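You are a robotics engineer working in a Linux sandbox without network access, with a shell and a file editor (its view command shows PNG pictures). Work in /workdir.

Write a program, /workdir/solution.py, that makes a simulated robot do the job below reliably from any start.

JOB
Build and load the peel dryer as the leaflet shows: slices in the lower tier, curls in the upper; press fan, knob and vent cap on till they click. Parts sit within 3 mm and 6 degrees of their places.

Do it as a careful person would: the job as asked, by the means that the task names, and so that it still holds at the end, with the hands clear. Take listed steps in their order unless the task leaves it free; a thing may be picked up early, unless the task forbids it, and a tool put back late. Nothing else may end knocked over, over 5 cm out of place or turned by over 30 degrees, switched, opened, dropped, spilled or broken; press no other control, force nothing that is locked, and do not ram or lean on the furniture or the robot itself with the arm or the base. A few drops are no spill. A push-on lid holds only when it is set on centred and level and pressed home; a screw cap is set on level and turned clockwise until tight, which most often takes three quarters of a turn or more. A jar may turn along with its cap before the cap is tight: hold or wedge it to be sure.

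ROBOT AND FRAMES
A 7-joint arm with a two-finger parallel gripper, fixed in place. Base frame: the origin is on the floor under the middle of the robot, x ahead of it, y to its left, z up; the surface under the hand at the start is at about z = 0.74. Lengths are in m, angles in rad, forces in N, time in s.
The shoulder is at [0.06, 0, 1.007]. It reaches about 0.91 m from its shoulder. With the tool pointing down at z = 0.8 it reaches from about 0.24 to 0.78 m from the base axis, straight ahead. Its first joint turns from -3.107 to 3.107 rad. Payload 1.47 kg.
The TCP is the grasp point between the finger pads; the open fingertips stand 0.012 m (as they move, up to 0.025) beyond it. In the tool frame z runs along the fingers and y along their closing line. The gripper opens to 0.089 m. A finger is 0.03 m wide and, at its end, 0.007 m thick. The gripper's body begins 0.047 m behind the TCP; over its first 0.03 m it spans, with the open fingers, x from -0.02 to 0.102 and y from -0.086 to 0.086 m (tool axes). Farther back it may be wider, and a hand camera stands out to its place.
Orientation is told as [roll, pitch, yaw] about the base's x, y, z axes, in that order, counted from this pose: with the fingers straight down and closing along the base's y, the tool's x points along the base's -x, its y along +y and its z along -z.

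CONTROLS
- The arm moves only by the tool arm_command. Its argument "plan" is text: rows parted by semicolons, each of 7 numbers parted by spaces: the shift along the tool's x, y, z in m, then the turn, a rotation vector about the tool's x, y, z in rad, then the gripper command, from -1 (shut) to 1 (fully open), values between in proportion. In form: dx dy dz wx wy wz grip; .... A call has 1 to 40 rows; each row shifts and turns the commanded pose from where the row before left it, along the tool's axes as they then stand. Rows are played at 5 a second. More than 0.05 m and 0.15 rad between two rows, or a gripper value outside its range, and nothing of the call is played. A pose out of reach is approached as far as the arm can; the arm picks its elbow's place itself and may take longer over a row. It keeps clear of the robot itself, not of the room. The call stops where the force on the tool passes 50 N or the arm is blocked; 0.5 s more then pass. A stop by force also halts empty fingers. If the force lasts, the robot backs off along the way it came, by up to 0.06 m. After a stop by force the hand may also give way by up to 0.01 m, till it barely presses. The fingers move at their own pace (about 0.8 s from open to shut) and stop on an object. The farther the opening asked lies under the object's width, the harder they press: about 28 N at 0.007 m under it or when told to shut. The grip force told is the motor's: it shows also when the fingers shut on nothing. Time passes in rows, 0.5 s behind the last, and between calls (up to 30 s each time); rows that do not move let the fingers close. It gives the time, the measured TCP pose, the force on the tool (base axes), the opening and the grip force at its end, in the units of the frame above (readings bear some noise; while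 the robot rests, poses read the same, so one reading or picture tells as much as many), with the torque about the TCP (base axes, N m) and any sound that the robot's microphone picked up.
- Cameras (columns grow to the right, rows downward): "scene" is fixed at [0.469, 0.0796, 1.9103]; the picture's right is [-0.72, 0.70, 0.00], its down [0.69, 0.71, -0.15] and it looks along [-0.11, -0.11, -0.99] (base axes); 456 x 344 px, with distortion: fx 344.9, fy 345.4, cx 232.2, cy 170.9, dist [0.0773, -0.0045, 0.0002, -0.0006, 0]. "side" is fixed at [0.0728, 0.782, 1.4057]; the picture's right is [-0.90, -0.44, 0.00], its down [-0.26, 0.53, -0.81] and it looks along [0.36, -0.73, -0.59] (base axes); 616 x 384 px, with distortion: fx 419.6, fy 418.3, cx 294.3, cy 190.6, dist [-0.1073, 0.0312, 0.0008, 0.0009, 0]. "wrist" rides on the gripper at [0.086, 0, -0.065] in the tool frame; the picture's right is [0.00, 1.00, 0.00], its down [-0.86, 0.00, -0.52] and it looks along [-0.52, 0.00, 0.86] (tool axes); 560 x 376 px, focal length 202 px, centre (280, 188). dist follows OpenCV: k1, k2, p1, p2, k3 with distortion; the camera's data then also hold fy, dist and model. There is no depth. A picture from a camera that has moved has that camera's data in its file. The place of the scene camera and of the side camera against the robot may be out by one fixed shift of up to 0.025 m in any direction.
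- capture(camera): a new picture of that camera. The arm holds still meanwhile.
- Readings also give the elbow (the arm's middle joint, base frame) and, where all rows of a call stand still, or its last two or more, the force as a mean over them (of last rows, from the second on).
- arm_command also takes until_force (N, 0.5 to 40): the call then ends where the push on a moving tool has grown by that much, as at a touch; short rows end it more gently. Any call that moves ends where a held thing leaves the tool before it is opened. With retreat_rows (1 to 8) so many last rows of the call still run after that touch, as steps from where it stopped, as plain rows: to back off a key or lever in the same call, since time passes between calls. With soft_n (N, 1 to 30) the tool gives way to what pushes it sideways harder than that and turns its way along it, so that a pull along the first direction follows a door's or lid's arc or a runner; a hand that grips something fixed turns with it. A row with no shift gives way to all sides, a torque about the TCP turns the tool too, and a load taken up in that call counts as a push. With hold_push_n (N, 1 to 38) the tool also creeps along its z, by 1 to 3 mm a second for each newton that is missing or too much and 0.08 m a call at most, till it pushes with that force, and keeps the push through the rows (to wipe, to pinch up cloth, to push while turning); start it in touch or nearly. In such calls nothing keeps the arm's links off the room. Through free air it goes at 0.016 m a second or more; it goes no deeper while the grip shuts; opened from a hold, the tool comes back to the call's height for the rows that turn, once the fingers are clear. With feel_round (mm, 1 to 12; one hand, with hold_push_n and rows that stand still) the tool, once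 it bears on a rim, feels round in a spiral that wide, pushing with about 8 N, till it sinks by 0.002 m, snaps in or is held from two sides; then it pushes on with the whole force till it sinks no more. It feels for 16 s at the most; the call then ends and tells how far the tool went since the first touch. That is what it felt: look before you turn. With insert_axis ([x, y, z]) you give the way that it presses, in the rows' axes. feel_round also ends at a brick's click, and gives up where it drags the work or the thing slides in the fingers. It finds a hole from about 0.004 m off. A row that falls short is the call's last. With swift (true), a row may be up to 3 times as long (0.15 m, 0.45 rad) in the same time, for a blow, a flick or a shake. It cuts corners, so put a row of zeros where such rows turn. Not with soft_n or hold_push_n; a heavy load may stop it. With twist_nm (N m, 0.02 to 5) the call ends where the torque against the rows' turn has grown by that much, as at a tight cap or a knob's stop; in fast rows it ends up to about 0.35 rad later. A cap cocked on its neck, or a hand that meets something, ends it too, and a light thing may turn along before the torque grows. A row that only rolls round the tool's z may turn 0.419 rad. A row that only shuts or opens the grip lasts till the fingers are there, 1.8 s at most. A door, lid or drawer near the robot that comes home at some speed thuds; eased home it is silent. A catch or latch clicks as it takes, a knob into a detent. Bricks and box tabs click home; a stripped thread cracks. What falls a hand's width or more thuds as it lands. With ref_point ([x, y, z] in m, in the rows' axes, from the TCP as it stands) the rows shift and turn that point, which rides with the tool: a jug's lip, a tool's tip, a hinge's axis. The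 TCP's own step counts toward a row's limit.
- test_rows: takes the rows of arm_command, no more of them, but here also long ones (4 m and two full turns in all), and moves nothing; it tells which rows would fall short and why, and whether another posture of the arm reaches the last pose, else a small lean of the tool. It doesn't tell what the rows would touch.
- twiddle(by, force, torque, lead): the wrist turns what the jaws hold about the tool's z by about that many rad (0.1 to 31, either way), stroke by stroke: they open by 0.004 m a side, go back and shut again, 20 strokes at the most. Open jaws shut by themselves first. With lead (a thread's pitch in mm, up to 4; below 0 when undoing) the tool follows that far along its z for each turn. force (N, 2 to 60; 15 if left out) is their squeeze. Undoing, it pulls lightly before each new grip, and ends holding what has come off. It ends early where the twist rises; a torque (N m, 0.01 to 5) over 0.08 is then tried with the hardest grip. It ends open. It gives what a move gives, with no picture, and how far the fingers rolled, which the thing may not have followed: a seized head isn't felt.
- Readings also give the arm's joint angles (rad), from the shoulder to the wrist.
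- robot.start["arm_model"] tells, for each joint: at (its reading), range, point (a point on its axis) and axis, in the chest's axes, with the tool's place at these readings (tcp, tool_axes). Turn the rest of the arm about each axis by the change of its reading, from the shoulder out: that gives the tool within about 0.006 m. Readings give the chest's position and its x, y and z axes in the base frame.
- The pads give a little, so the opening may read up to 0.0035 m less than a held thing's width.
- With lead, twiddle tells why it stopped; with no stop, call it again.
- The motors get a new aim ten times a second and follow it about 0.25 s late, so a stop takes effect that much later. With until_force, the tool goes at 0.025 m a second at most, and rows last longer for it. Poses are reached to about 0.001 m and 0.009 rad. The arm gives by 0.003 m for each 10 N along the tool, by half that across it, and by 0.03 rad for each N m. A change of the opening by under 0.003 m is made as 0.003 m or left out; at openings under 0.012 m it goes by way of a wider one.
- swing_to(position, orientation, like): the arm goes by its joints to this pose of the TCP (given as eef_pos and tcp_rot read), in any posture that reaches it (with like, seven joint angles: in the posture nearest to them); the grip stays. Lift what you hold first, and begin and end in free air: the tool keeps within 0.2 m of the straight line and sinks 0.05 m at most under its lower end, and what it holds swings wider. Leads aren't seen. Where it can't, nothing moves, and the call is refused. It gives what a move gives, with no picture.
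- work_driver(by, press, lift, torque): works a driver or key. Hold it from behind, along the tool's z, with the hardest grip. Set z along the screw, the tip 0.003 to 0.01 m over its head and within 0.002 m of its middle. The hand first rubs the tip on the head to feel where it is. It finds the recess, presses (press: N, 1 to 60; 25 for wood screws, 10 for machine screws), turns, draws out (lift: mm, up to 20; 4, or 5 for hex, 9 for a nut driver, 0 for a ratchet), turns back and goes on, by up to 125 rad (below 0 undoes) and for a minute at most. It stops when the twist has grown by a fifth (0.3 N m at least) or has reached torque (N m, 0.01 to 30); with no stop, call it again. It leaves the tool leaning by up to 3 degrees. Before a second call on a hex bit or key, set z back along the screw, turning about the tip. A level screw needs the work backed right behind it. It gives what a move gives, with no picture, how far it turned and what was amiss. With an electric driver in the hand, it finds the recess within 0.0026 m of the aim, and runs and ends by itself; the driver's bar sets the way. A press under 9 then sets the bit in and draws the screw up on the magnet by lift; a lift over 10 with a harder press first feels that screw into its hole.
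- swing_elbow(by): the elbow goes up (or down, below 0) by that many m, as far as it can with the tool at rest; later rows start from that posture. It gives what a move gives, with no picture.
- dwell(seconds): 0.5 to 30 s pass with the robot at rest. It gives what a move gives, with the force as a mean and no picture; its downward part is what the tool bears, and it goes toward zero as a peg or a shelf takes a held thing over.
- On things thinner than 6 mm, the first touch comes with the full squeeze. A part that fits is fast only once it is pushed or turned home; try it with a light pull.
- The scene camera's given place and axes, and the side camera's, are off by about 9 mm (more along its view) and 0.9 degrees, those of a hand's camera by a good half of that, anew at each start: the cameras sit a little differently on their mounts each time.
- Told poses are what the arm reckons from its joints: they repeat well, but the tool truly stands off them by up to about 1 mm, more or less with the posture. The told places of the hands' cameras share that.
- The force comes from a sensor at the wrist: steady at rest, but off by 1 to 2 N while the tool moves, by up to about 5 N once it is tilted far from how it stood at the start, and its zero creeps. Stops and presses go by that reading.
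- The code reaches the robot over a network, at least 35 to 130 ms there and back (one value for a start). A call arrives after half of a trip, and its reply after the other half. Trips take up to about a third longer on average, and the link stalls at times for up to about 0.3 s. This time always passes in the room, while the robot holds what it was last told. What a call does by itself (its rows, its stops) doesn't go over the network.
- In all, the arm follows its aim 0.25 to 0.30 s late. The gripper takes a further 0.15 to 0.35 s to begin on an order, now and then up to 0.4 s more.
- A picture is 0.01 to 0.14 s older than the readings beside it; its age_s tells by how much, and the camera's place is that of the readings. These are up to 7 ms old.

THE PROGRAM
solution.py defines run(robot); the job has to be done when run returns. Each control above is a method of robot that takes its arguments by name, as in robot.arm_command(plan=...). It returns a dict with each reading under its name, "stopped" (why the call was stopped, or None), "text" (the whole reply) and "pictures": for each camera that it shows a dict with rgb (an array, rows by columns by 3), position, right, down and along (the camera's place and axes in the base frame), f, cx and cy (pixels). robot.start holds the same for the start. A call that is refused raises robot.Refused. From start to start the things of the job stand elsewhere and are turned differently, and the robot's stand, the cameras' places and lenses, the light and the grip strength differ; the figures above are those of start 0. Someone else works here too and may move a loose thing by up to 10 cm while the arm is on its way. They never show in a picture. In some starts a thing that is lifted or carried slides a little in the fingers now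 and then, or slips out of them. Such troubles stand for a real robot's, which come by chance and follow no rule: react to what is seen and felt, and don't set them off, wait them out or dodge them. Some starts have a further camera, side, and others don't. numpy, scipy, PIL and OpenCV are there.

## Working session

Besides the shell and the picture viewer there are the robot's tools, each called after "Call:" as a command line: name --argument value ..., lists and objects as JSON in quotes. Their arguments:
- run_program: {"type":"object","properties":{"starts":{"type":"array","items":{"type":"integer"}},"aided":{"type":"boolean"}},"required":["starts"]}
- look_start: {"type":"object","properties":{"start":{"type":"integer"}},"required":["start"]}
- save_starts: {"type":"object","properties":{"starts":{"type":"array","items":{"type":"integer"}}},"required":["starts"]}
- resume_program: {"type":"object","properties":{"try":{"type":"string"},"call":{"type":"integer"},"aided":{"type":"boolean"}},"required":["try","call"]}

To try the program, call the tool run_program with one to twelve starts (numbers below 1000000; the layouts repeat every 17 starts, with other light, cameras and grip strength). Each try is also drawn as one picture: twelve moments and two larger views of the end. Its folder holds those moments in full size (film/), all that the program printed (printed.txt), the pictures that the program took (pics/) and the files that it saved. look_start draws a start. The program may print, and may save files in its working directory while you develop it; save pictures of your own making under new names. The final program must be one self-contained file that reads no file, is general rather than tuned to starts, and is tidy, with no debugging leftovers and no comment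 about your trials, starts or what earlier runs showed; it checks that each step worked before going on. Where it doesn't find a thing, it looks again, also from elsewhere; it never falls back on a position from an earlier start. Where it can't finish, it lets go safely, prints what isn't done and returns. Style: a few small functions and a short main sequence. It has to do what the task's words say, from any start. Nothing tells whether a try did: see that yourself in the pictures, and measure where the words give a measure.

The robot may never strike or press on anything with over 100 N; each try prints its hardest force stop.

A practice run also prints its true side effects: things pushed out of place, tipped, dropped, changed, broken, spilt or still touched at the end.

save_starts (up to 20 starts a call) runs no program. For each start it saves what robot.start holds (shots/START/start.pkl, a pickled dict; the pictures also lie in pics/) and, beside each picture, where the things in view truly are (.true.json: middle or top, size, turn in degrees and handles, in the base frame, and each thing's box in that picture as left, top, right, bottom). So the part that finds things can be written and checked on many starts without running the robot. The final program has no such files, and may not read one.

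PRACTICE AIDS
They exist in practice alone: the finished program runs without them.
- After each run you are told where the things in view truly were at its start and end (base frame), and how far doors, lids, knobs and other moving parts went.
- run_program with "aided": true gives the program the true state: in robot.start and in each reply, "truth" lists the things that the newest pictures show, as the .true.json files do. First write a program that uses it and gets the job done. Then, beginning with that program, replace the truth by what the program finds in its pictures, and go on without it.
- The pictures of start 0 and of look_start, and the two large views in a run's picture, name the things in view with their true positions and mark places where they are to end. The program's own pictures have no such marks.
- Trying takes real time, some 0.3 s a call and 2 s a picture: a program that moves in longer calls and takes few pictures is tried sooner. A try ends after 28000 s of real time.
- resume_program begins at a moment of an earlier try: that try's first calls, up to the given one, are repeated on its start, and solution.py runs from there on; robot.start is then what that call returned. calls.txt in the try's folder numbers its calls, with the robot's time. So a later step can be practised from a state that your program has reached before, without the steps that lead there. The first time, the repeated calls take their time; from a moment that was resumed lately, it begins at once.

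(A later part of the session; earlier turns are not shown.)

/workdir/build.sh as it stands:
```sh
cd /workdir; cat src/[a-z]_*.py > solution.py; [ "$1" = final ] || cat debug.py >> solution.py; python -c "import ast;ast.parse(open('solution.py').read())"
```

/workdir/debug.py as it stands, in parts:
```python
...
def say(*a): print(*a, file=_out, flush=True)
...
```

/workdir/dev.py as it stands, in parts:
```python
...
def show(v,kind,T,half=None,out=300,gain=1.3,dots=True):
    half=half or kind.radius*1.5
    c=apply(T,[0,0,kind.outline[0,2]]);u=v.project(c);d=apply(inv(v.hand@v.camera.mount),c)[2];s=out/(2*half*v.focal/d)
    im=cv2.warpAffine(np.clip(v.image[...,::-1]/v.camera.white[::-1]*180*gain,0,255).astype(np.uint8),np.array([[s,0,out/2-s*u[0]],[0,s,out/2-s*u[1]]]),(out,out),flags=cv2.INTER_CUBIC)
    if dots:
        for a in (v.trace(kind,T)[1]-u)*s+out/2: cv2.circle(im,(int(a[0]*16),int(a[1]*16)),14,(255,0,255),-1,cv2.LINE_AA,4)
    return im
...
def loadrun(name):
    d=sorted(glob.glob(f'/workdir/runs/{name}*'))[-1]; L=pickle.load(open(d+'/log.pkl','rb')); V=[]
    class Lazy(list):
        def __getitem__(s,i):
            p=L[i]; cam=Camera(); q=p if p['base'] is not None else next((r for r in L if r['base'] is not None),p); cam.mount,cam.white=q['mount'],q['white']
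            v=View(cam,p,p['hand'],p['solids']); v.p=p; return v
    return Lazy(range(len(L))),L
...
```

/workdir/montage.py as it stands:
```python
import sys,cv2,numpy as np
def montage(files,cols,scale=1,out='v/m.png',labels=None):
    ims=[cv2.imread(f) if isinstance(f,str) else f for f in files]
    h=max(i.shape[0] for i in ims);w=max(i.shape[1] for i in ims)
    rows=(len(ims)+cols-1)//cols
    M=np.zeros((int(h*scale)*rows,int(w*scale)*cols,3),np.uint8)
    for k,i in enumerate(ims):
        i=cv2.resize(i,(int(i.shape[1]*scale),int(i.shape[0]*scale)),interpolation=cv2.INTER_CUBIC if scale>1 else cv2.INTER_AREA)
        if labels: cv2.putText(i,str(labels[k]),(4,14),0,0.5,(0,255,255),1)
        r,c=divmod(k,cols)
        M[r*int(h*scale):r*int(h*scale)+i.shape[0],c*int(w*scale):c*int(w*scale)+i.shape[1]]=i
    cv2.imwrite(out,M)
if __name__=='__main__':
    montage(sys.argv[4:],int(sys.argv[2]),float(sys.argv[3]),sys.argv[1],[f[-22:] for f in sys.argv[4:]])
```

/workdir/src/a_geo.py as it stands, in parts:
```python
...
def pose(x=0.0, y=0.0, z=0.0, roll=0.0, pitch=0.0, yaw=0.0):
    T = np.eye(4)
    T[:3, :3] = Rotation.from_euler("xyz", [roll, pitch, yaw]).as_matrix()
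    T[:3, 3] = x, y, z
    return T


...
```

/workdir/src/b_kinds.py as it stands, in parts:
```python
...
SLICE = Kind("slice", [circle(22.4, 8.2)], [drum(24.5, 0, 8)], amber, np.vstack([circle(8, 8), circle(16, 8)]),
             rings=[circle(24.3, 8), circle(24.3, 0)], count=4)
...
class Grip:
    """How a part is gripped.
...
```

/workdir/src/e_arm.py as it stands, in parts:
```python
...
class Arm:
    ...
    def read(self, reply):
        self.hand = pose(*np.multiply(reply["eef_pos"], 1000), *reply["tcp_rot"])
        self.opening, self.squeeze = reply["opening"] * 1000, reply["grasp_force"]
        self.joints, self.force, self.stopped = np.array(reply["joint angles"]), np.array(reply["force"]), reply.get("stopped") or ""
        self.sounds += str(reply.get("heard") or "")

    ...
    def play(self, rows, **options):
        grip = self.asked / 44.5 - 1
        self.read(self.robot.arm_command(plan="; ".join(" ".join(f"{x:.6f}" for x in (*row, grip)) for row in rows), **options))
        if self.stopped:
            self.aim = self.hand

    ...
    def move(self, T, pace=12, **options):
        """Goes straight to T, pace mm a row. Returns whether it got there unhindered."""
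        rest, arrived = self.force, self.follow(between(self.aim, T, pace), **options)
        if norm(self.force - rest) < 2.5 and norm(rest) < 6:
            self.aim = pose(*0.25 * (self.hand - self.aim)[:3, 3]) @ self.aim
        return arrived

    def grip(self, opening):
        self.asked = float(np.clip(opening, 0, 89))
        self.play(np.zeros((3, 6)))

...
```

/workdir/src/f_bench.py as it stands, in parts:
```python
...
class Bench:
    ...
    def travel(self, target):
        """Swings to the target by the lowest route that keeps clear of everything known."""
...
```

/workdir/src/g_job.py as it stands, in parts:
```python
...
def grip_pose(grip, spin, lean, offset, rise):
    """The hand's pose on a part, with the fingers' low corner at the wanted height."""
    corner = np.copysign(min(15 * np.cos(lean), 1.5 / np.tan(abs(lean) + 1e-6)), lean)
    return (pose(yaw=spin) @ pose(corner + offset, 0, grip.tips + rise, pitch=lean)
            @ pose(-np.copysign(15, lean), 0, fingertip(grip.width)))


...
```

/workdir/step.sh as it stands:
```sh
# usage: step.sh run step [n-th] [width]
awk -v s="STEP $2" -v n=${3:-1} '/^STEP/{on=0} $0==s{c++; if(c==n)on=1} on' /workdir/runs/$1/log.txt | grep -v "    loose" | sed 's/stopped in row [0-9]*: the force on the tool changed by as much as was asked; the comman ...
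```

```bash
cd /workdir && sh step.sh 021_start10 slice 1 170 | grep -v "track\|pic\|drift" | head -120
```

```text
STEP slice
  take call 313
    grip plan [-9.5,5.5,25.3,-0.0,-0.0,150.0] part [362.3,-185.4,755.4,-0.0,0.0,-0.0] cpu 5.9
      grip 59 -> 59.2 0.0
    grip plan [-9.5,5.5,25.3,0.0,-0.0,150.0] part [362.0,-185.2,754.9,-0.0,-0.0,-0.0] cpu 4.0
    grip plan [-9.5,5.5,25.3,0.0,0.0,150.0] part [361.9,-185.4,755.0,-0.0,-0.0,-0.0] cpu 2.9
      move (2.5,) 5N True left [-0.4,0.1,0.1] F [0.3,-0.7,0.1]
       stopped in row 3: the held thing left the tool; the commanded pose is now the measured one [0.2,-0.8,-0.1] [0.13,0.06,0.03]
      grip 46.7 -> 56.4 0.1
      grip 53 -> 52.8 0.1
      grip 45.7 -> 47.2 3.9
  seat_part call 324
    held [0.0,-0.0,-0.0] [-0.1,0.7,0.0] 0.76 open 47.2 3.5 true [-1.0,-1.4,-0.1]
      move (5,) 4N True left [0.0,0.3,-0.4] F [0.1,-0.8,-0.3]
    held [0.0,-0.0,-0.0] [-0.0,0.2,0.0] 0.75 open 47.2 3.4 true [-0.9,-1.9,-0.3]
      move (2,) 3N True left [0.4,-0.1,0.8] F [0.0,-0.6,-0.2]
      move (0.6,) 3N True left [0.3,-0.3,-0.6] F [0.0,-0.9,-0.4]
    lower 0 True [-0.4,0.2,7.6,-0.1,-0.1,-0.2]
  let_go call 331
      grip 53.5 -> 52.8 0.0
  inspect 1 built; awry [] loose [] true [[-1.9,-0.8,-1.1]]
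  take call 338
    grip plan [5.5,-9.5,25.3,0.0,0.0,120.0] part [361.9,-265.0,755.4,0.0,-0.0,-0.0] cpu 4.5
      grip 59 -> 58.8 0.1
    grip plan [5.5,-9.5,25.3,0.0,0.0,120.0] part [362.3,-265.0,755.0,0.0,0.0,-0.0] cpu 3.3
    grip plan [5.5,-9.5,25.3,0.0,0.0,120.0] part [362.1,-265.0,754.8,-0.0,-0.0,-0.0] cpu 2.3
      move (2.5,) 5N True left [-0.2,-0.1,0.1] F [0.1,-0.7,-0.1]
      grip 46.7 -> 43.2 0.1
      grip 53 -> 53.2 0.1
      grip 45.7 -> 45.6 0.7
      grip 53 -> 52.8 0.1
      grip 44.7 -> 45.2 1.0
      grip 53 -> 53.2 0.0
       stopped in row 3: the held thing left the tool; the commanded pose is now the measured one [0.0,-0.9,-0.2] [0.15,0.01,0.02]
      grip 43.7 -> 53.6 0.0
      grip 53 -> 53.2 0.1
      grip 42.7 -> 43.6 2.2
      grip 53 -> 53.2 0.2
   !! take the fingers missed the slice
  recover call 355
  let_go call 355
      grip 57.2 -> 57.2 0.1
  inspect 1 built; awry [] loose [] true [[-2.0,-0.7,-1.2]]
  take call 362
    grip plan [5.5,-9.5,25.3,-0.0,0.0,120.0] part [364.7,-346.5,757.0,0.0,0.0,0.0] cpu 4.7
      grip 59 -> 57.2 0.1
    grip plan [0.8,-6.0,27.8,-8.9,18.6,120.3] part [361.0,-344.2,757.3,11.8,17.0,-0.6] cpu 3.3
    grip plan [5.5,-9.5,25.3,0.0,0.0,120.0] part [362.2,-345.1,754.8,0.0,0.0,-0.6] cpu 2.1
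      move (2.5,) 5N True left [0.0,-0.2,0.3] F [0.1,-0.7,0.0]
       stopped in row 3: the held thing left the tool; the commanded pose is now the measured one [0.0,-0.7,0.5] [0.14,0.01,0.03]
      grip 46.7 -> 44.4 20.5
  seat_part call 371
   !! watch_held the slice is no longer in the fingers
   !! seat_part the slice is no longer in the fingers
  recover call 374
  let_go call 374
      grip 53.5 -> 54.0 0.0
    hunt [456.1,14.1,890.2] [('slice',[533.7,-61.7,829.1,4.9,9.8,-1.3],0.68)]
  inspect 1 built; awry [] loose [([25.0,23.9,89.5,4.9,9.8,87.7],0.68)] true [[-1.9,-0.7,-1.1]]
  take call 387
    grip plan [-10.3,8.9,23.0,-3.5,10.4,135.1] part [533.7,-61.7,829.1,4.9,9.8,-1.3] cpu 6.6
      grip 59 -> 58.8 0.1
    grip plan [-3.9,5.2,27.7,3.8,-15.8,135.5] part [538.2,-64.4,829.7,-8.5,-13.9,-2.6] cpu 4.1
   !! take the slice has moved
  recover call 392
  let_go call 392
      grip 62.8 -> 62.8 0.1
  inspect 1 built; awry [] loose [([31.3,31.9,92.9,-22.0,-36.8,87.3],0.5)] true [[-1.9,-0.6,-1.1]]
  take call 399
    grip plan [7.8,-7.8,25.3,0.0,0.0,135.0] part [362.1,-266.2,754.5,0.0,-0.0,-0.0] cpu 5.0
      grip 59 -> 58.8 0.1
    grip plan [7.8,-7.8,25.3,0.0,0.0,135.0] part [362.3,-264.7,754.1,0.0,0.0,-0.0] cpu 3.7
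    grip plan [7.8,-7.8,25.3,0.0,0.0,135.0] part [362.0,-264.7,754.2,-0.0,-0.0,-0.0] cpu 2.2
      move (2.5,) 5N True left [0.1,0.2,-0.2] F [0.0,-0.6,-0.1]
      grip 46.7 -> 46.8 0.0
      grip 53 -> 52.8 0.0
      grip 45.7 -> 46.0 0.1
      grip 53 -> 52.8 0.0
      grip 44.7 -> 45.2 0.5
      grip 53 -> 53.2 0.1
       stopped in row 3: the held thing left the tool; the commanded pose is now the measured one [0.1,-0.6,-0.2] [0.11,0.01,0.03]
      grip 43.7 -> 45.2 0.0
      grip 53 -> 53.2 0.0
      grip 42.7 -> 42.8 0.6
      grip 53 -> 52.8 0.1
   !! take the fingers missed the slice
  recover call 416
  let_go call 416
      grip 56.8 -> 56.8 0.1
  inspect 1 built; awry [] loose [([31.2,31.8,92.8,-22.1,-36.9,87.4],0.5)] true [[-1.8,-0.7,-1.1]]
  take call 423
    grip plan [5.5,-9.5,25.3,0.0,-0.0,120.0] part [361.6,-346.6,748.1,0.0,-0.0,0.0] cpu 5.1
      grip 59 -> 59.6 0.1
    grip plan [5.5,-9.5,25.3,-0.0,0.0,120.0] part [362.1,-343.9,748.2,0.0,0.0,0.0] cpu 3.5
    grip plan [5.5,-9.5,25.3,0.0,0.0,120.0] part [362.9,-344.0,752.1,-0.0,0.0,0.0] cpu 2.1
      move (2.5,) 5N True left [0.3,-0.5,-0.2] F [-0.1,-0.9,0.0]
      grip 46.7 -> 46.8 0.2
      grip 53 -> 52.8 0.1
       stopped in row 3: the held thing left the tool; the commanded pose is now the measured one [0.0,-0.7,0.0] [0.13,0.01,0.02]
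      grip 45.7 -> 47.2 1.4
      grip 53 -> 52.8 0.1
      grip 44.7 -> 45.2 0.6
      grip 53 -> 53.2 0.2
       stopped in row 3: the held thing left the tool; the commanded pose is now the measured one [0.0,-1.0,0.1] [0.17,0.02,0.02]
      grip 43.7 -> 50.8 1.7
      grip 53 -> 53.2 0.0
      grip 42.7 -> 43.6 2.0
      grip 53 -> 53.2 0.1
   !! take the fingers missed the slice
  recover call 440
  let_go call 440
      grip 57.2 -> 57.2 0.1
  inspect 1 built; awry [] loose [([31.3,31.6,92.7,-22.0,-36.8,87.3],0.5)] true [[-1.6,-0.6,-1.2]]
  take call 447
    grip plan [0.1,-9.2,26.4,-16.2,10.6,118.7] part [360.8,-264.5,753.6,1.3,19.3,-0.1] cpu 5.2
      grip 59 -> 60.0 0.1
    grip plan [-2.1,-11.8,24.5,-28.1,5.6,116.5] part [359.4,-266.0,753.7,-8.7,27.4,0.1] cpu 3.3
    grip plan [6.7,-11.5,27.5,0.0,10.0,120.0] part [360.2,-263.1,750.0,2.2,7.7,-1.6] cpu 3.1
      move (2.5,) 5N True left [0.7,0.2,-0.2] F [0.2,-0.8,0.1]
      grip 46.7 -> 47.2 0.1
```

```bash
cd /workdir && for s in 1 2 3 5 6 7 9 10; do echo "== $s"; for k in slice curl; do sh step.sh 021_start$s $k 1 | awk '/^  take/{on=1} /seat_part|recover/{on=0} on&&/grip [34][0-9]\.[0-9] ->/&&$2!="49.5"&&$2!="43.5"{printf "%s>%s:%s  ",$2,$4,$5} END{print ""}'; done; done; sh step.sh 021_start1 slice 1 170 | sed '/!!/,$d' | tail -32
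```

```text
== 1
46.7>46.8:0.5  45.7>55.7:0.0  44.7>45.1:1.9  43.7>43.1:4.9  46.7>47.9:2.1  45.7>47.3:3.5  46.7>50.4:0.0  45.7>46.8:3.2  46.7>45.6:0.2  45.7>47.3:3.5  
37.2>38.9:3.0  36.6>38.4:4.5  37.2>38.4:3.5  37.2>38.9:3.1  37.2>38.4:2.6  36.4>38.1:4.4  
== 2
46.7>48.1:2.3  45.8>47.2:3.6  46.7>48.1:2.3  45.8>47.2:3.7  46.7>48.1:2.0  45.7>47.5:3.8  46.7>48.1:2.2  45.7>47.5:3.6  
37.2>38.9:4.0  37.2>38.9:3.3  37.2>38.9:2.3  36.3>38.3:3.6  37.2>38.3:3.1  
== 3
46.7>47.3:3.6  46.7>47.6:4.0  46.7>47.9:4.0  46.7>47.9:4.0  
37.2>38.8:4.2  37.2>38.8:5.3  37.2>38.8:3.2  37.2>38.4:2.6  36.4>38.4:4.1  
== 5
46.7>47.6:2.6  45.9>47.2:4.0  46.7>48.0:1.9  45.7>47.2:3.6  46.7>48.0:1.9  45.7>47.2:3.4  46.7>48.4:1.8  45.7>47.6:3.5  
37.2>38.7:3.5  37.2>38.7:3.1  37.2>38.7:3.2  37.2>38.7:3.8  
== 6
46.7>46.4:19.2  
37.2>38.9:3.8  37.2>38.9:3.0  36.6>38.4:4.3  37.2>38.9:4.4  37.2>38.4:2.1  36.2>38.4:5.5  
== 7
46.7>47.6:1.9  45.7>47.2:3.9  46.7>47.6:2.1  45.7>47.2:3.4  46.7>48.0:2.7  46.0>47.6:3.9  46.7>48.0:2.3  45.8>47.6:4.0  
37.2>38.8:3.1  37.2>38.8:3.5  37.2>39.2:4.2  37.2>38.4:3.1  
== 9
46.7>47.2:4.0  46.7>48.0:3.3  46.7>47.2:2.6  45.9>46.8:2.9  45.3>45.2:4.7  46.7>48.0:3.2  
37.2>38.8:3.6  37.2>38.4:4.5  37.2>38.4:4.0  
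== 10
46.7>56.4:0.1  45.7>47.2:3.9  46.7>43.2:0.1  45.7>45.6:0.7  44.7>45.2:1.0  43.7>53.6:0.0  42.7>43.6:2.2  46.7>44.4:20.5  46.7>46.8:0.0  45.7>46.0:0.1  44.7>45.2:0.5  43.7>45.2:0.0  42.7>42.8:0.6  46.7>46.8:0.2  45.7>47.2:1.4  44.7>45.2:0.6  43.7>50.8:1.7  42.7>43.6:2.0  46.7>47.2:0.1  45.7>46.0:0.0  44.7>45.2:0.2  43.7>44.0:0.2  42.7>43.2:0.1  46.7>47.2:0.0  45.7>46.4:0.1  44.7>45.2:2.3  43.8>44.8:1.9  42.8>44.4:3.6  46.7>46.8:0.0  45.7>45.6:0.0  44.7>44.8:0.0  43.7>43.6:0.0  42.7>42.8:0.1  
37.2>38.4:2.5  36.4>38.0:4.2  37.2>38.4:3.1  37.2>38.4:3.5  37.2>38.4:3.1  
    lower 0 True [-0.5,-0.3,6.7,0.0,0.0,0.2]
  let_go call 292
      grip 53.5 -> 53.2 0.0
    pic 56 call 297 t 597.9 [381.0,340.8,963.0,0.1,11.6,-133.2]
    pic 57 call 299 t 599.3 [439.5,402.2,933.3,0.1,11.4,-133.1]
    track tier [-0.5,-0.1,-0.1,0.0,0.0,-0.0] 0.82
  inspect 3 built; awry [[1.6,1.1,0.0,-0.0,-0.0,-0.0]] loose [] true [[0.7,0.8,-1.0],[1.0,2.2,-1.0],[0.7,0.6,-1.0]]
  coax call 299
      grip 14 -> 14.3 0.0
      move (4,) 3N True left [-0.1,0.1,0.2] F [0.8,-0.4,-0.4]
       TOUCH [0.4,-0.5,0.2] [0.06,0.08,0.02]
      move (0.3,) 2N False left [-0.1,0.2,-3.0] F [0.4,-0.5,0.2]
      move (0.4,) {'hold_push_n': 2} True left [-0.9,-0.6,0.2] F [1.4,-0.6,2.3]
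      grip 60 -> 59.9 0.1
    pic 58 call 308 t 623.2 [380.1,341.0,963.3,-0.1,11.4,-133.3]
    pic 59 call 310 t 624.8 [439.4,402.9,932.9,0.0,11.5,-133.3]
    track tier [0.4,-0.1,0.1,0.0,-0.0,0.0] 0.82
  inspect 3 built; awry [] loose [] true [[0.7,0.5,-1.2],[1.6,1.1,-0.9],[0.6,0.2,-1.2]]
  take call 310
    grip plan [11.0,-0.0,25.3,-0.0,-0.0,-180.0] part [593.6,-9.5,754.9,-0.0,-0.0,0.0] cpu 3.2
    pic 60 call 312 t 634.4 [554.7,-8.7,930.5,0.1,0.0,180.0]
      grip 59 -> 59.9 0.0
    grip plan [6.2,1.6,27.7,5.4,16.3,-178.5] part [591.3,-8.3,755.1,5.2,16.4,-0.7] cpu 1.8
    pic 61 call 315 t 641.5 [605.7,-9.1,824.8,0.0,-0.1,179.3]
    grip plan [11.0,-0.0,25.3,0.0,0.0,180.0] part [594.9,-8.8,756.7,-0.0,0.0,-0.7] cpu 1.0
      move (2.5,) 5N True left [-0.2,0.4,-0.0] F [0.3,-0.4,-0.4]
       stopped in row 3: the held thing left the tool; the commanded pose is now the measured one [0.3,-0.4,-0.4] [0.07,0.04,0.02]
      grip 46.7 -> 45.6 0.2
      grip 53 -> 53.2 0.0
      grip 45.7 -> 47.3 3.5
  seat_part call 321
       stopped in row 16: the held thing left the tool; the commanded pose is now the measured one [0.3,-0.7,-0.5] [0.1,0.05,0.0]
```

```bash
cd /workdir && head -5 runs/021_start10/calls.txt | cut -c1-200; sed -n '318,326p;344,356p;368,373p' runs/021_start10/calls.txt | cut -c1-220; cat > t.py <<'E'
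from dev import *
V,L=loadrun('021_start10')
import re
txt=open('runs/021_start10/log.txt').read()
P=[(int(a),int(b)) for a,b in re.findall(r'pic (\d+) call (\d+)',txt) if 313<int(b)<450]
for i,c in P:
    print(i,c,[(np.round(np.multiply(t['centre'],1000)).astype(int).tolist(),t.get('tilt')) for t in L[i]['truth'] if t['name']=='mandarin slice'])
E
python t.py; grep -h " grip 0 -> \| grip 10 -> \| grip 8 -> " runs/021_start*/log.txt | awk '$5>5{printf "%s>%s:%s ",$2,$4,$5}'
```

```text
1 3.6 s swing_to
2 3.7 s capture
3 7.9 s swing_to
4 8.1 s capture
5 9.9 s swing_to
318 584.8 s capture
319 589.2 s swing_to
320 592.7 s arm_command
321 594.9 s arm_command
322 596.5 s arm_command
323 598.2 s arm_command
324 600.1 s arm_command
325 605.1 s arm_command
326 606.2 s swing_to
344 641.9 s swing_to
345 645.4 s arm_command
346 647.8 s arm_command
347 649.5 s arm_command
348 651.1 s arm_command
349 652.8 s arm_command
350 654.3 s arm_command
351 656.0 s arm_command
352 658.0 s arm_command
353 659.6 s arm_command
354 661.5 s arm_command
355 663.2 s arm_command
356 664.7 s arm_command
368 694.5 s swing_to
369 698.2 s arm_command
370 700.3 s arm_command
371 702.1 s arm_command
372 708.9 s arm_command
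373 710.2 s swing_to
74 315 [([363, -186, 759], 0), ([363, -266, 759], 0), ([363, -346, 759], 0), ([363, -426, 759], 0)]
75 318 [([363, -186, 759], 0), ([363, -266, 759], 0), ([363, -346, 759], 0), ([363, -426, 759], 0)]
76 327 [([521, -47, 884], 0), ([363, -266, 759], 0), ([363, -346, 759], 0), ([363, -426, 759], 0)]
77 329 [([543, -67, 839], 0), ([363, -266, 759], 0), ([363, -346, 759], 0), ([363, -426, 759], 0)]
78 336 [([543, -67, 816], 0), ([363, -266, 759], 0), ([363, -346, 759], 0), ([363, -426, 759], 0)]
79 338 [([543, -67, 816], 0), ([363, -266, 759], 0), ([363, -346, 759], 0), ([363, -426, 759], 0)]
80 340 [([543, -67, 816], 0), ([363, -266, 759], 0), ([363, -346, 759], 0), ([363, -426, 759], 0)]
81 343 [([543, -67, 816], 0), ([363, -266, 759], 0), ([363, -346, 759], 0), ([363, -426, 759], 0)]
82 360 [([543, -67, 816], 0), ([363, -266, 759], 0), ([363, -346, 759], 0), ([363, -426, 759], 0)]
83 362 [([543, -67, 816], 0), ([363, -266, 759], 0), ([363, -346, 759], 0), ([363, -426, 759], 0)]
84 364 [([543, -67, 816], 0), ([363, -266, 759], 0), ([363, -346, 759], 0), ([363, -426, 759], 0)]
85 367 [([543, -67, 816], 0), ([363, -266, 759], 0), ([363, -346, 759], 0), ([363, -426, 759], 0)]
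86 374 [([543, -67, 816], 0), ([363, -266, 759], 0), ([363, -346, 759], 0), ([363, -426, 759], 0)]
87 379 [([543, -67, 816], 0), ([363, -266, 759], 0), ([363, -346, 759], 0), ([363, -426, 759], 0)]
88 381 [([543, -67, 816], 0), ([363, -266, 759], 0), ([363, -346, 759], 0), ([363, -426, 759], 0)]
89 383 [([543, -67, 816], 0), ([363, -266, 759], 0), ([363, -346, 759], 0), ([363, -426, 759], 0)]
90 385 [([543, -67, 816], 0), ([363, -266, 759], 0), ([363, -346, 759], 0), ([363, -426, 759], 0)]
91 387 [([543, -67, 816], 0), ([363, -266, 759], 0), ([363, -346, 759], 0), ([363, -426, 759], 0)]
92 389 [([543, -67, 816], 0), ([363, -266, 759], 0), ([363, -346, 759], 0), ([363, -426, 759], 0)]
93 392 [([543, -67, 816], 0), ([363, -266, 759], 0), ([363, -346, 759], 0), ([363, -426, 759], 0)]
94 397 [([543, -67, 816], 0), ([363, -266, 759], 0), ([363, -346, 759], 0), ([363, -426, 759], 0)]
95 399 [([543, -67, 816], 0), ([363, -266, 759], 0), ([363, -346, 759], 0), ([363, -426, 759], 0)]
96 401 [([543, -67, 816], 0), ([363, -266, 759], 0), ([363, -346, 759], 0), ([363, -426, 759], 0)]
97 404 [([543, -67, 816], 0), ([363, -266, 759], 0), ([363, -346, 759], 0), ([363, -426, 759], 0)]
98 421 [([543, -67, 816], 0), ([363, -266, 759], 0), ([363, -346, 759], 0), ([363, -426, 759], 0)]
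99 423 [([543, -67, 816], 0), ([363, -266, 759], 0), ([363, -346, 759], 0), ([363, -426, 759], 0)]
100 425 [([543, -67, 816], 0), ([363, -266, 759], 0), ([363, -346, 759], 0), ([363, -426, 759], 0)]
101 428 [([543, -67, 816], 0), ([363, -266, 759], 0), ([363, -346, 759], 0), ([363, -426, 759], 0)]
102 445 [([543, -67, 816], 0), ([363, -266, 759], 0), ([364, -346, 759], 0), ([363, -426, 759], 0)]
103 447 [([543, -67, 816], 0), ([363, -266, 759], 0), ([364, -346, 759], 0), ([363, -426, 759], 0)]
104 449 [([543, -67, 816], 0), ([363, -266, 759], 0), ([364, -346, 759], 0), ([363, -426, 759], 0)]
0>8.1:28.3 0>0.0:22.5 0>0.0:20.4 10>17.9:24.6 0>0.0:22.7 10>17.6:24.8 8>16.0:21.7 8>16.0:20.1 8>16.0:19.7 0>0.0:15.1 0>8.0:27.6 0>0.0:22.2 10>18.0:20.1 0>0.0:23.1 10>17.6:24.8 8>16.0:21.4 8>16.0:19.2 8>16.0:18.7 8>16.0:21.7 0>0.0:20.2 0>7.9:28.0 0>0.0:22.0 0>0.0:22.2 10>18.0:20.1 0>0.0:23.0 10>17.6:21.6 8>16.0:21.1 8>16.0:19.3 0>0.0:20.3 0>8.0:27.6 0>0.0:22.6 0>0.0:21.9 10>17.7:20.1 0>0.0:22.6 10>17.7:18.5 8>16.0:20.9 8>16.0:17.9 8>16.0:21.5 0>0.0:22.7 0>8.1:27.6 0>0.0:22.3 0>0.0:22.4 10>17.9:19.4 10>17.5:17.0 0>0.0:23.1 10>17.5:16.4 8>16.0:20.9 8>16.0:18.1 0>0.0:22.7 0>7.9:27.8 0>0.0:22.0 0>0.0:22.5 10>17.5:24.0 0>0.0:22.5 10>18.0:25.0 8>16.1:21.8 8>16.1:22.2 0>0.0:22.6 0>8.0:27.7 0>0.0:22.0 0>0.0:22.4 10>18.0:19.8 0>0.0:22.6 10>17.6:19.9 8>16.0:24.0 8>16.0:24.0 0>0.0:23.0 0>8.0:27.9 0>0.0:22.1 0>0.0:22.6 10>18.0:18.9 0>0.0:22.6 10>17.6:18.5 8>16.0:20.3 8>16.0:16.9 0>0.0:22.8 
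```

```bash
cd /workdir && cat > t.py <<'E'
from dev import *
V,L=loadrun('021_start10')
ims=[show(V[i],SLICE,pose(363,-266,755),half=50,out=400,dots=False,gain=1.4) for i in (80,81,97)]
ims2=[show(V[i],SLICE,pose(363,-346,755),half=50,out=400,dots=False,gain=1.4) for i in (85,100,101)]
cv2.imwrite('v/a.png',np.vstack([np.hstack(ims),np.hstack(ims2)]))
for s in (1,2,3,5,6,7,9,10):
    V,L=loadrun(f'021_start{s}'); print(s,[t for t in L[3]['truth'] if t['name']=='mandarin slice'][:1], {k:v for k,v in L[0]['start'].items() if 'grip' in k or 'grasp' in k})
E
python t.py; for s in 1 2 3 5 6 7 9 10; do echo "== $s"; sh step.sh 021_start$s slice 1 | awk '/grip plan/{p=$3 " " $5} /move \(2.5/{m=$6} /grip 46.7/{print p,m,$4,$5}' | head -5; done
```

```text
1 [{'name': 'mandarin slice', 'centre': [0.363, -0.186, 0.759], 'size': [0.05, 0.05, 0.008], 'yaw': -90.0, 'tilt': 0, 'foot_top_z': [0.755, 0.763]}] {'grasp_force': 0.0}
2 [{'name': 'mandarin slice', 'centre': [0.413, -0.136, 0.759], 'size': [0.05, 0.05, 0.008], 'yaw': -90.0, 'tilt': 0, 'foot_top_z': [0.755, 0.763]}] {'grasp_force': 0.0}
3 [{'name': 'mandarin slice', 'centre': [0.363, -0.136, 0.759], 'size': [0.05, 0.05, 0.008], 'yaw': -90.0, 'tilt': 0, 'foot_top_z': [0.755, 0.763]}] {'grasp_force': 0.0}
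5 [{'name': 'mandarin slice', 'centre': [0.424, 0.161, 0.759], 'size': [0.05, 0.05, 0.008], 'yaw': -45.0, 'tilt': 0, 'foot_top_z': [0.755, 0.763]}] {'grasp_force': 0.1}
6 [{'name': 'mandarin slice', 'centre': [0.347, -0.185, 0.759], 'size': [0.05, 0.05, 0.008], 'yaw': -89.0, 'tilt': 0, 'foot_top_z': [0.755, 0.763]}] {'grasp_force': 0.0}
7 [{'name': 'mandarin slice', 'centre': [0.429, 0.136, 0.759], 'size': [0.05, 0.05, 0.008], 'yaw': -42.0, 'tilt': 0, 'foot_top_z': [0.755, 0.763]}] {'grasp_force': 0.1}
9 [{'name': 'mandarin slice', 'centre': [0.362, -0.082, 0.759], 'size': [0.05, 0.05, 0.008], 'yaw': -89.0, 'tilt': 0, 'foot_top_z': [0.755, 0.763]}] {'grasp_force': 0.0}
10 [{'name': 'mandarin slice', 'centre': [0.363, -0.186, 0.759], 'size': [0.05, 0.05, 0.008], 'yaw': -90.0, 'tilt': 0, 'foot_top_z': [0.755, 0.763]}] {'grasp_force': 0.0}
== 1
[-9.5,-5.5,25.3,0.0,0.0,-150.0] [423.8,160.6,755.2,-0.0,0.0,0.0] [-0.2,0.2,-0.2] 46.8 0.5
[-10.6,-2.8,25.3,0.0,0.0,-165.0] [480.3,104.0,755.7,-0.0,0.0,0.0] [-0.3,0.5,-0.2] 47.9 2.1
[10.6,-2.8,25.3,0.0,0.0,165.0] [538.6,47.8,757.4,0.0,0.0,0.8] [-0.3,-0.1,-0.1] 50.4 0.0
[11.0,-0.0,25.3,0.0,0.0,180.0] [594.9,-8.8,756.7,-0.0,0.0,-0.7] [-0.2,0.4,-0.0] 45.6 0.2
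== 2
[-9.5,5.5,25.3,0.0,0.0,150.0] [413.1,-136.2,755.8,-0.0,-0.0,-0.0] [0.1,0.2,-0.3] 48.1 2.3
[-9.5,5.5,25.3,0.0,0.0,150.0] [413.1,-216.2,755.7,0.0,-0.0,0.0] [-0.3,0.2,-0.6] 48.1 2.3
[11.0,0.0,25.3,0.0,0.0,180.0] [413.4,-296.6,756.2,0.0,0.0,0.9] [0.4,-0.1,-0.6] 48.1 2.0
[9.5,-5.5,25.3,0.0,0.0,150.0] [413.1,-376.5,755.3,-0.0,0.0,-0.9] [-0.3,-0.1,-0.1] 48.1 2.2
== 3
[-5.5,9.5,25.3,0.0,0.0,120.0] [363.2,-136.0,755.5,0.0,0.0,-0.0] [-0.2,0.0,-0.7] 47.3 3.6
[5.5,-9.5,25.3,0.0,0.0,120.0] [363.0,-216.1,755.0,0.0,0.0,0.0] [0.3,0.2,-0.4] 47.6 4.0
[-7.8,7.8,25.3,0.0,0.0,135.0] [363.2,-296.4,755.2,0.0,-0.0,0.0] [-0.5,-0.2,0.4] 47.9 4.0
[7.8,-7.8,25.3,0.0,0.0,135.0] [363.0,-376.6,755.3,0.0,0.0,-0.0] [-0.5,0.4,0.2] 47.9 4.0
== 5
[-9.5,-5.5,25.3,0.0,0.0,-150.0] [423.4,160.4,755.8,0.0,-0.0,0.0] [0.1,-0.2,-0.4] 47.6 2.6
[-10.6,-2.8,25.3,0.0,0.0,-165.0] [480.1,104.0,755.4,0.0,-0.0,-0.0] [-0.1,0.3,-0.4] 48.0 1.9
[10.6,-2.8,25.3,0.0,0.0,165.0] [536.4,47.5,755.7,-0.0,-0.0,0.0] [-0.2,-0.1,0.5] 48.0 1.9
[11.0,-0.0,25.3,0.0,0.0,180.0] [593.3,-9.4,755.7,-0.0,-0.0,0.0] [0.6,-0.4,0.4] 48.4 1.8
== 6
[-10.6,2.8,25.3,0.0,0.0,165.0] [347.5,-184.9,755.2,0.0,0.0,-1.1] [0.1,-0.4,-0.1] 46.4 19.2
== 7
[-10.6,-2.8,25.3,0.0,0.0,-165.0] [429.7,135.6,755.3,0.0,-0.0,-0.0] [0.2,0.3,-0.3] 47.6 1.9
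[-10.6,-2.8,25.3,0.0,0.0,-165.0] [488.9,81.9,755.5,0.0,-0.0,-0.0] [0.3,0.2,0.0] 47.6 2.1
[10.6,-2.8,25.3,0.0,0.0,165.0] [547.9,28.0,755.4,-0.0,-0.0,0.0] [0.1,-0.0,-0.3] 48.0 2.7
[11.0,0.0,25.3,0.0,0.0,180.0] [607.0,-25.9,755.0,-0.0,0.0,0.0] [0.5,-0.3,-0.7] 48.0 2.3
== 9
[2.8,-10.6,25.3,0.0,0.0,105.0] [362.0,-82.1,755.2,0.0,0.0,-0.1] [0.2,-0.3,-0.6] 47.2 4.0
[-11.0,0.0,25.3,0.0,0.0,180.0] [363.1,-162.1,755.3,0.0,-0.0,-0.0] [0.1,0.0,-0.3] 48.0 3.3
[-9.5,5.5,25.3,0.0,0.0,150.0] [363.9,-242.0,755.4,-0.0,-0.0,-1.5] [-0.1,0.0,-1.5] 47.2 2.6
[7.8,-7.8,25.3,0.0,0.0,135.0] [364.2,-321.6,754.4,0.0,0.0,2.0] [0.3,-0.1,0.1] 48.0 3.2
== 10
[-9.5,5.5,25.3,0.0,0.0,150.0] [361.9,-185.4,755.0,-0.0,-0.0,-0.0] [-0.4,0.1,0.1] 56.4 0.1
[5.5,-9.5,25.3,0.0,0.0,120.0] [362.1,-265.0,754.8,-0.0,-0.0,-0.0] [-0.2,-0.1,0.1] 43.2 0.1
[5.5,-9.5,25.3,0.0,0.0,120.0] [362.2,-345.1,754.8,0.0,0.0,-0.6] [0.0,-0.2,0.3] 44.4 20.5
[7.8,-7.8,25.3,0.0,0.0,135.0] [362.0,-264.7,754.2,-0.0,-0.0,-0.0] [0.1,0.2,-0.2] 46.8 0.0
[5.5,-9.5,25.3,0.0,0.0,120.0] [362.9,-344.0,752.1,-0.0,0.0,0.0] [0.3,-0.5,-0.2] 46.8 0.2
```

View /workdir/v/a.png

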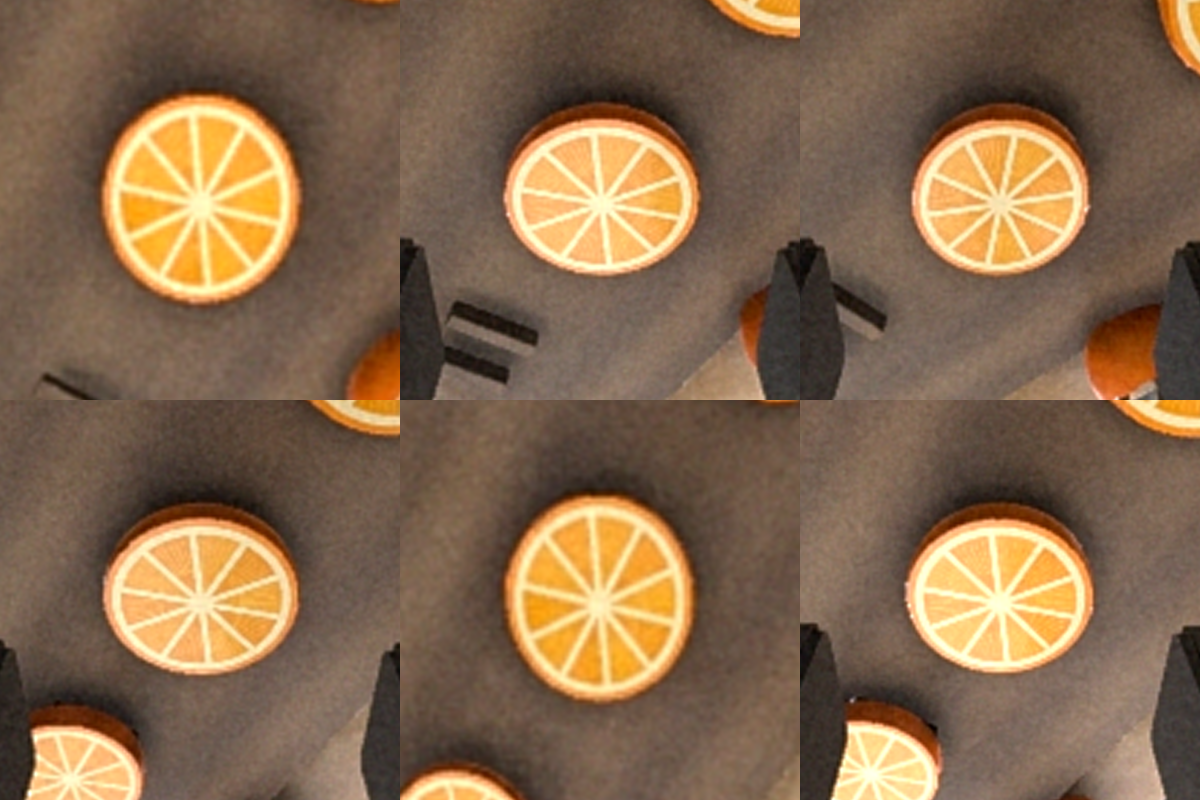

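```bash
cd /workdir && cat > x.py <<'E'
def main(b):
    arm=b.arm; P=pose(363,-266,755)
    for spin,off,tips in ((120,0,2.5),(120,5,2.5),(120,8,2.5),(120,8,0.5),(120,11,0.5),(120,11,-1),(120,0,4.5),(120,11,2.5),(120,-11,2.5)):
        g=Grip(49,tips); H=P@grip_pose(g,radians(spin),0,off,0)
        arm.grip(59); b.travel(H@pose(z=35)); ok=arm.move(H,2.5,until_force=5); o=[]
        for a in (49,47.5,46.7):
            if a<49: arm.grip(53)
            arm.grip(a); o.append(f'{a}>{arm.opening:.1f}:{arm.squeeze}{"!" if arm.stopped else ""}')
        for k in range(3):
            arm.play(np.zeros((1,6))); o.append(f'{arm.opening:.1f}:{arm.squeeze}{"!" if arm.stopped else ""}')
        print(spin,off,tips,ok,(H-arm.hand)[:3,3].round(1),' '.join(o))
        arm.grip(59); arm.move(H@pose(z=35),6)
E
python resume.py 021_start10 81 x.py
```

```text
resume 021_start10 call 343
```

Call:
resume_program --try "021_start10" --call 343

```text
start 10: the program ran to its end; ended at 821 s after 118 calls; force stops 0; side effects: none; picture: runs/022_start10/film.png
truly, at the start (base frame, m): peel dryer base middle [0.487, -0.045, 0.776], turned -89.0 degrees; air filter middle [0.568, -0.431, 0.775], turned -90.0 degrees; fan guard middle [0.33, 0.136, 0.756], turned 85.0 degrees; drying tier middle [0.367, 0.357, 0.768], turned 107.0 degrees; mandarin slice middle [0.363, -0.186, 0.759], turned -90.0 degrees; mandarin slice middle [0.363, -0.266, 0.759], turned -90.0 degrees; mandarin slice middle [0.363, -0.346, 0.759], turned -90.0 degrees; mandarin slice middle [0.363, -0.426, 0.759], turned -90.0 degrees; drying tier middle [0.538, 0.151, 0.768], turned -90.0 degrees; peel curl middle [0.438, -0.424, 0.759], turned 9.0 degrees; peel curl middle [0.487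, -0.24, 0.759], turned 33.0 degrees; peel curl middle [0.468, -0.345, 0.759], turned 50.0 degrees; peel curl middle [0.283, -0.252, 0.756], turned -51.0 degrees; dryer lid middle [0.549, 0.328, 0.759], turned 5.0 degrees; fan middle [0.731, -0.344, 0.75], turned 178.0 degrees; vent cap middle [0.587, -0.247, 0.758], turned -93.0 degrees
truly, at the end (base frame, m): peel dryer base middle [0.487, -0.045, 0.776], turned -89.0 degrees; air filter middle [0.512, -0.115, 0.773], turned -88.0 degrees; fan guard middle [0.51, -0.036, 0.796], turned 1.0 degrees; drying tier middle [0.367, 0.357, 0.768], turned 107.0 degrees; mandarin slice middle [0.543, -0.067, 0.816], turned -103.0 degrees; mandarin slice middle [0.363, -0.265, 0.759], turned -91.0 degrees; mandarin slice middle [0.363, -0.346, 0.759], turned -90.0 degrees; mandarin slice middle [0.363, -0.426, 0.759], turned -90.0 degrees; drying tier middle [0.511, -0.037, 0.826], turned -89.0 degrees; peel curl middle [0.438, -0.424, 0.759], turned 9.0 degrees; peel curl middle [0.487, -0.24, 0.759], turned 33.0 degrees; peel curl middle [0.468, -0.345, 0.759], turned 50.0 degrees; peel curl middle [0.281, -0.252, 0.756], turned -50.0 degrees; dryer lid middle [0.549, 0.328, 0.759], turned 5.0 degrees; fan middle [0.51, -0.037, 0.775], turned -149.0 degrees; vent cap middle [0.587, -0.247, 0.758], turned -93.0 degrees
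120 0 2.5 True [-0.3  0.1 -0.3] 49>48.8:0.0 47.5>47.6:1.6 46.7>47.6:2.5 47.6:2.4 47.6:2.3 47.6:2.4
120 5 2.5 True [ 0.3 -0.3 -0.1] 49>49.2:0.7 47.5>47.6:0.1! 46.7>46.8:0.1 46.8:0.1 46.8:0.1 46.8:0.1
120 8 2.5 True [-0.4  0.  -0.5] 49>48.8:0.1 47.5>47.6:0.1 46.7>46.8:0.0 46.8:0.1 46.8:0.0 46.8:0.1
120 8 0.5 True [ 0.1 -0.1 -0.8] 49>48.8:0.1 47.5>47.6:0.1 46.7>46.8:0.0 46.8:0.0 46.8:0.0 46.8:0.1
120 11 0.5 True [-0.4 -0.2 -0.3] 49>48.8:0.0 47.5>47.6:0.2 46.7>46.8:0.0 46.8:0.3 46.8:0.1 46.8:0.2
120 11 -1 True [ 0.7  0.1 -0.5] 49>48.8:0.0 47.5>47.6:0.1 46.7>46.8:0.2 46.8:0.1 46.8:0.1 46.8:0.0
120 0 4.5 True [ 0.3  0.1 -0. ] 49>48.8:0.0 47.5>47.6:0.1 46.7>46.8:0.0 46.8:0.1 46.8:0.1 46.8:0.1
120 11 2.5 True [ 0.3  0.3 -1.1] 49>48.8:0.1 47.5>47.6:0.1 46.7>46.8:0.1 46.8:0.0 46.8:0.0 46.8:0.1
120 -11 2.5 True [-0.1 -0.  -0.7] 49>48.8:0.1 47.5>47.6:0.0 46.7>46.8:0.0 46.8:0.0 46.8:0.0 46.8:0.1
```

```bash
cd /workdir && cat > x.py <<'E'
def main(b):
    arm=b.arm
    for y,spin,off,tips in ((-266,120,11,-1.5),(-346,120,0,2.5),(-426,120,0,-1.5)):
        P=pose(363,y,755); g=Grip(49,tips); H=P@grip_pose(g,radians(spin),0,off,0); o=[]
        for k in range(8):
            arm.grip(59); b.travel(H@pose(z=35)); ok=arm.move(H,2.5,until_force=5)
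            arm.grip(46.7); o.append(f'{(H-arm.hand)[2,3]:.1f}|{arm.opening:.1f}:{arm.squeeze}{"!" if arm.stopped else ""}')
            if arm.stopped: say(arm.last['text'])
            arm.grip(59); arm.move(H@pose(z=35),8)
        print(y,spin,off,tips,' '.join(o))
E
python resume.py 021_start10 81 x.py
```

```text
resume 021_start10 call 343
```

Call:
resume_program --try "021_start10" --call 343

```text
start 10: the program ran to its end; ended at 902 s after 145 calls; force stops 0; side effects: none; picture: runs/023_start10/film.png
truly, at the start (base frame, m): peel dryer base middle [0.487, -0.045, 0.776], turned -89.0 degrees; air filter middle [0.568, -0.431, 0.775], turned -90.0 degrees; fan guard middle [0.33, 0.136, 0.756], turned 85.0 degrees; drying tier middle [0.367, 0.357, 0.768], turned 107.0 degrees; mandarin slice middle [0.363, -0.186, 0.759], turned -90.0 degrees; mandarin slice middle [0.363, -0.266, 0.759], turned -90.0 degrees; mandarin slice middle [0.363, -0.346, 0.759], turned -90.0 degrees; mandarin slice middle [0.363, -0.426, 0.759], turned -90.0 degrees; drying tier middle [0.538, 0.151, 0.768], turned -90.0 degrees; peel curl middle [0.438, -0.424, 0.759], turned 9.0 degrees; peel curl middle [0.487, -0.24, 0.759], turned 33.0 degrees; peel curl middle [0.468, -0.345, 0.759], turned 50.0 degrees; peel curl middle [0.283, -0.252, 0.756], turned -51.0 degrees; dryer lid middle [0.549, 0.328, 0.759], turned 5.0 degrees; fan middle [0.731, -0.344, 0.75], turned 178.0 degrees; vent cap middle [0.587, -0.247, 0.758], turned -93.0 degrees
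truly, at the end (base frame, m): peel dryer base middle [0.487, -0.045, 0.776], turned -89.0 degrees; air filter middle [0.512, -0.115, 0.773], turned -88.0 degrees; fan guard middle [0.51, -0.036, 0.796], turned 1.0 degrees; drying tier middle [0.367, 0.357, 0.768], turned 107.0 degrees; mandarin slice middle [0.543, -0.067, 0.816], turned -103.0 degrees; mandarin slice middle [0.363, -0.266, 0.759], turned -91.0 degrees; mandarin slice middle [0.363, -0.346, 0.759], turned -92.0 degrees; mandarin slice middle [0.363, -0.426, 0.759], turned -91.0 degrees; drying tier middle [0.511, -0.037, 0.826], turned -89.0 degrees; peel curl middle [0.438, -0.424, 0.759], turned 9.0 degrees; peel curl middle [0.488, -0.24, 0.759], turned 33.0 degrees; peel curl middle [0.468, -0.345, 0.759], turned 50.0 degrees; peel curl middle [0.281, -0.252, 0.756], turned -50.0 degrees; dryer lid middle [0.549, 0.328, 0.759], turned 5.0 degrees; fan middle [0.51, -0.037, 0.775], turned -149.0 degrees; vent cap middle [0.587, -0.247, 0.758], turned -93.0 degrees
-266 120 11 -1.5 -0.9|48.0:2.1 -0.6|48.0:2.3 -0.9|48.0:2.3 -0.4|48.0:2.8 -1.1|47.6:2.8 -0.7|47.6:2.3 -0.2|47.6:2.2 -0.7|54.8:1.3!
-346 120 0 2.5 -0.6|47.6:2.6 -0.1|47.6:2.9 -0.6|47.6:2.1 -0.2|47.6:2.8 -1.0|47.6:2.3 -0.3|47.6:2.7 -0.6|47.2:3.8 -0.4|47.2:2.9
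-426 120 0 -1.5 -0.2|47.6:2.5 -0.7|56.4:0.0! -0.5|47.2:1.0 -0.6|47.2:0.8 -0.4|47.2:0.7 -0.1|46.8:1.6 -0.6|47.2:0.9 -0.4|47.2:0.7
```

```bash
cd /workdir && grep -B3 -A16 "left the tool" runs/023_start10/log.txt | cut -c1-260 | head -60; cat runs/023_start10/calls.txt | tail -150 | awk '{if(NR>1) printf "%.1f ", $2-p; p=$2} END{print ""}'; grep -c "left the tool" runs/018*/log.txt runs/021*/log.txt
```

```text
      grip 59 -> 59.2 0.1
      grip 59 -> 59.2 0.0
      move (2.5,) {'until_force': 5} True left [0.0, 0.1, -0.5] F [-0.1, -0.7, -0.2]
      heard None stopped stopped in row 3: the held thing left the tool; the commanded pose is now the measured one [0.0, -0.7, -0.2] [0.13, 0.01, 0.02]
      grip 46.7 -> 54.8 1.3
time: 723.9
eef_pos: [0.3573, -0.2565, 0.777]
tcp_rot: [0.004, -0.003, 2.095]
force: [0.0, -0.7, -0.2]
mean force: [-0.04, -0.58, 0.08]
torque: [0.13, 0.01, 0.02]
opening: 0.0548
grasp_force: 1.3
joint angles: [-0.609, 0.127, -0.098, 2.529, 0.024, 0.489, 0.319]
elbow: [0.13, -0.055, 1.291]
joints allow a turn about the tool's z of: [2.793, -3.491]
chest position: [-0.0001, -0.0001, 1.0072]
chest axes: [[1.0, 0.0, 0.0], [0.0, 1.0, 0.0], [0.0, 0.0, 1.0]]
stopped in row 3: the held thing left the tool; the commanded pose is now the measured one
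      grip 59 -> 58.4 0.0
      grip 59 -> 58.4 0.0
      move (2.5,) {'until_force': 5} True left [0.4, 0.1, -0.3] F [0.1, -0.6, -0.3]
      grip 46.7 -> 47.6 2.6
      grip 59 -> 58.4 0.1
      grip 59 -> 58.4 0.0
      move (2.5,) {'until_force': 5} True left [0.4, 0.0, 0.1] F [0.3, -0.6, -0.2]
      grip 46.7 -> 47.6 2.9
      grip 59 -> 59.6 0.1
      grip 59 -> 59.6 0.1
      move (2.5,) {'until_force': 5} True left [0.1, -0.4, -0.3] F [-0.1, -0.8, -0.3]
      grip 46.7 -> 47.6 2.1
      grip 59 -> 59.2 0.0
      grip 59 -> 59.2 0.0
      move (2.5,) {'until_force': 5} True left [0.0, 0.0, -0.0] F [0.2, -0.7, -0.4]
      grip 46.7 -> 47.6 2.8
--
      grip 59 -> 59.2 0.0
      grip 59 -> 59.2 0.1
      move (2.5,) {'until_force': 5} True left [0.3, 0.0, -0.1] F [0.0, -0.9, 0.1]
      heard None stopped stopped in row 3: the held thing left the tool; the commanded pose is now the measured one [0.0, -0.8, 0.1] [0.15, 0.0, 0.03]
      grip 46.7 -> 56.4 0.0
time: 833.8
eef_pos: [0.3626, -0.4261, 0.777]
tcp_rot: [0.002, 0.002, 2.094]
force: [0.0, -0.8, 0.1]
mean force: [-0.14, -0.79, 0.36]
torque: [0.15, 0.0, 0.03]
opening: 0.0564
grasp_force: 0.0
joint angles: [-0.934, 0.454, -0.021, 2.032, 0.012, 0.656, 0.087]
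elbow: [0.1641, -0.1421, 1.2472]
joints allow a turn about the tool's z of: [3.665, -3.84]
chest position: [-0.0001, -0.0001, 1.0072]
chest axes: [[1.0, 0.0, 0.0], [0.0, 1.0, 0.0], [0.0, 0.0, 1.0]]
stopped in row 3: the held thing left the tool; the commanded pose is now the measured one
      grip 59 -> 59.2 0.0
      grip 59 -> 59.2 0.1
      move (2.5,) {'until_force': 5} True left [0.4, 0.1, -0.5] F [0.2, -0.7, -0.1]
      grip 46.7 -> 47.2 1.0
      grip 59 -> 58.8 0.0
0.1 3.3 4.7 0.1 0.9 1.2 1.0 3.7 2.2 1.7 1.7 1.3 0.8 3.7 1.7 1.6 1.7 1.3 0.9 3.6 1.7 1.7 1.7 1.2 0.9 3.7 1.7 1.6 1.7 1.3 0.8 3.7 1.7 1.6 1.7 1.3 0.9 3.6 1.7 1.9 1.7 1.2 0.9 3.7 2.1 1.5 1.6 1.3 0.9 3.7 2.1 1.6 1.7 1.3 1.3 3.6 1.9 1.7 1.7 1.3 0.9 3.6 1.7 1.7 1.6 1.3 0.9 3.6 1.7 1.7 1.7 1.2 0.9 3.7 1.7 1.6 1.7 1.3 0.9 3.6 1.7 1.7 1.6 1.3 0.9 3.6 1.9 1.7 1.6 1.3 0.9 3.6 1.7 1.7 1.6 1.3 0.9 3.7 1.7 1.6 1.7 1.3 1.1 3.7 1.6 1.7 1.7 1.2 0.9 3.7 2.2 1.6 1.7 1.3 0.9 3.6 1.7 1.7 1.6 1.3 0.9 3.6 1.7 1.7 1.7 1.2 0.9 3.7 1.9 1.6 1.7 1.3 0.9 3.6 1.9 1.7 1.7 1.2 0.9 3.7 1.5 1.6 1.8 1.2 0.9 3.7 1.7 1.7 1.6 
runs/018_start0/log.txt:0
runs/018_start1/log.txt:3
runs/018_start4/log.txt:1
runs/018_start8/log.txt:2
runs/021_start1/log.txt:6
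runs/021_start10/log.txt:6
runs/021_start2/log.txt:0
runs/021_start3/log.txt:1
runs/021_start5/log.txt:1
runs/021_start6/log.txt:1
runs/021_start7/log.txt:0
runs/021_start9/log.txt:0
```

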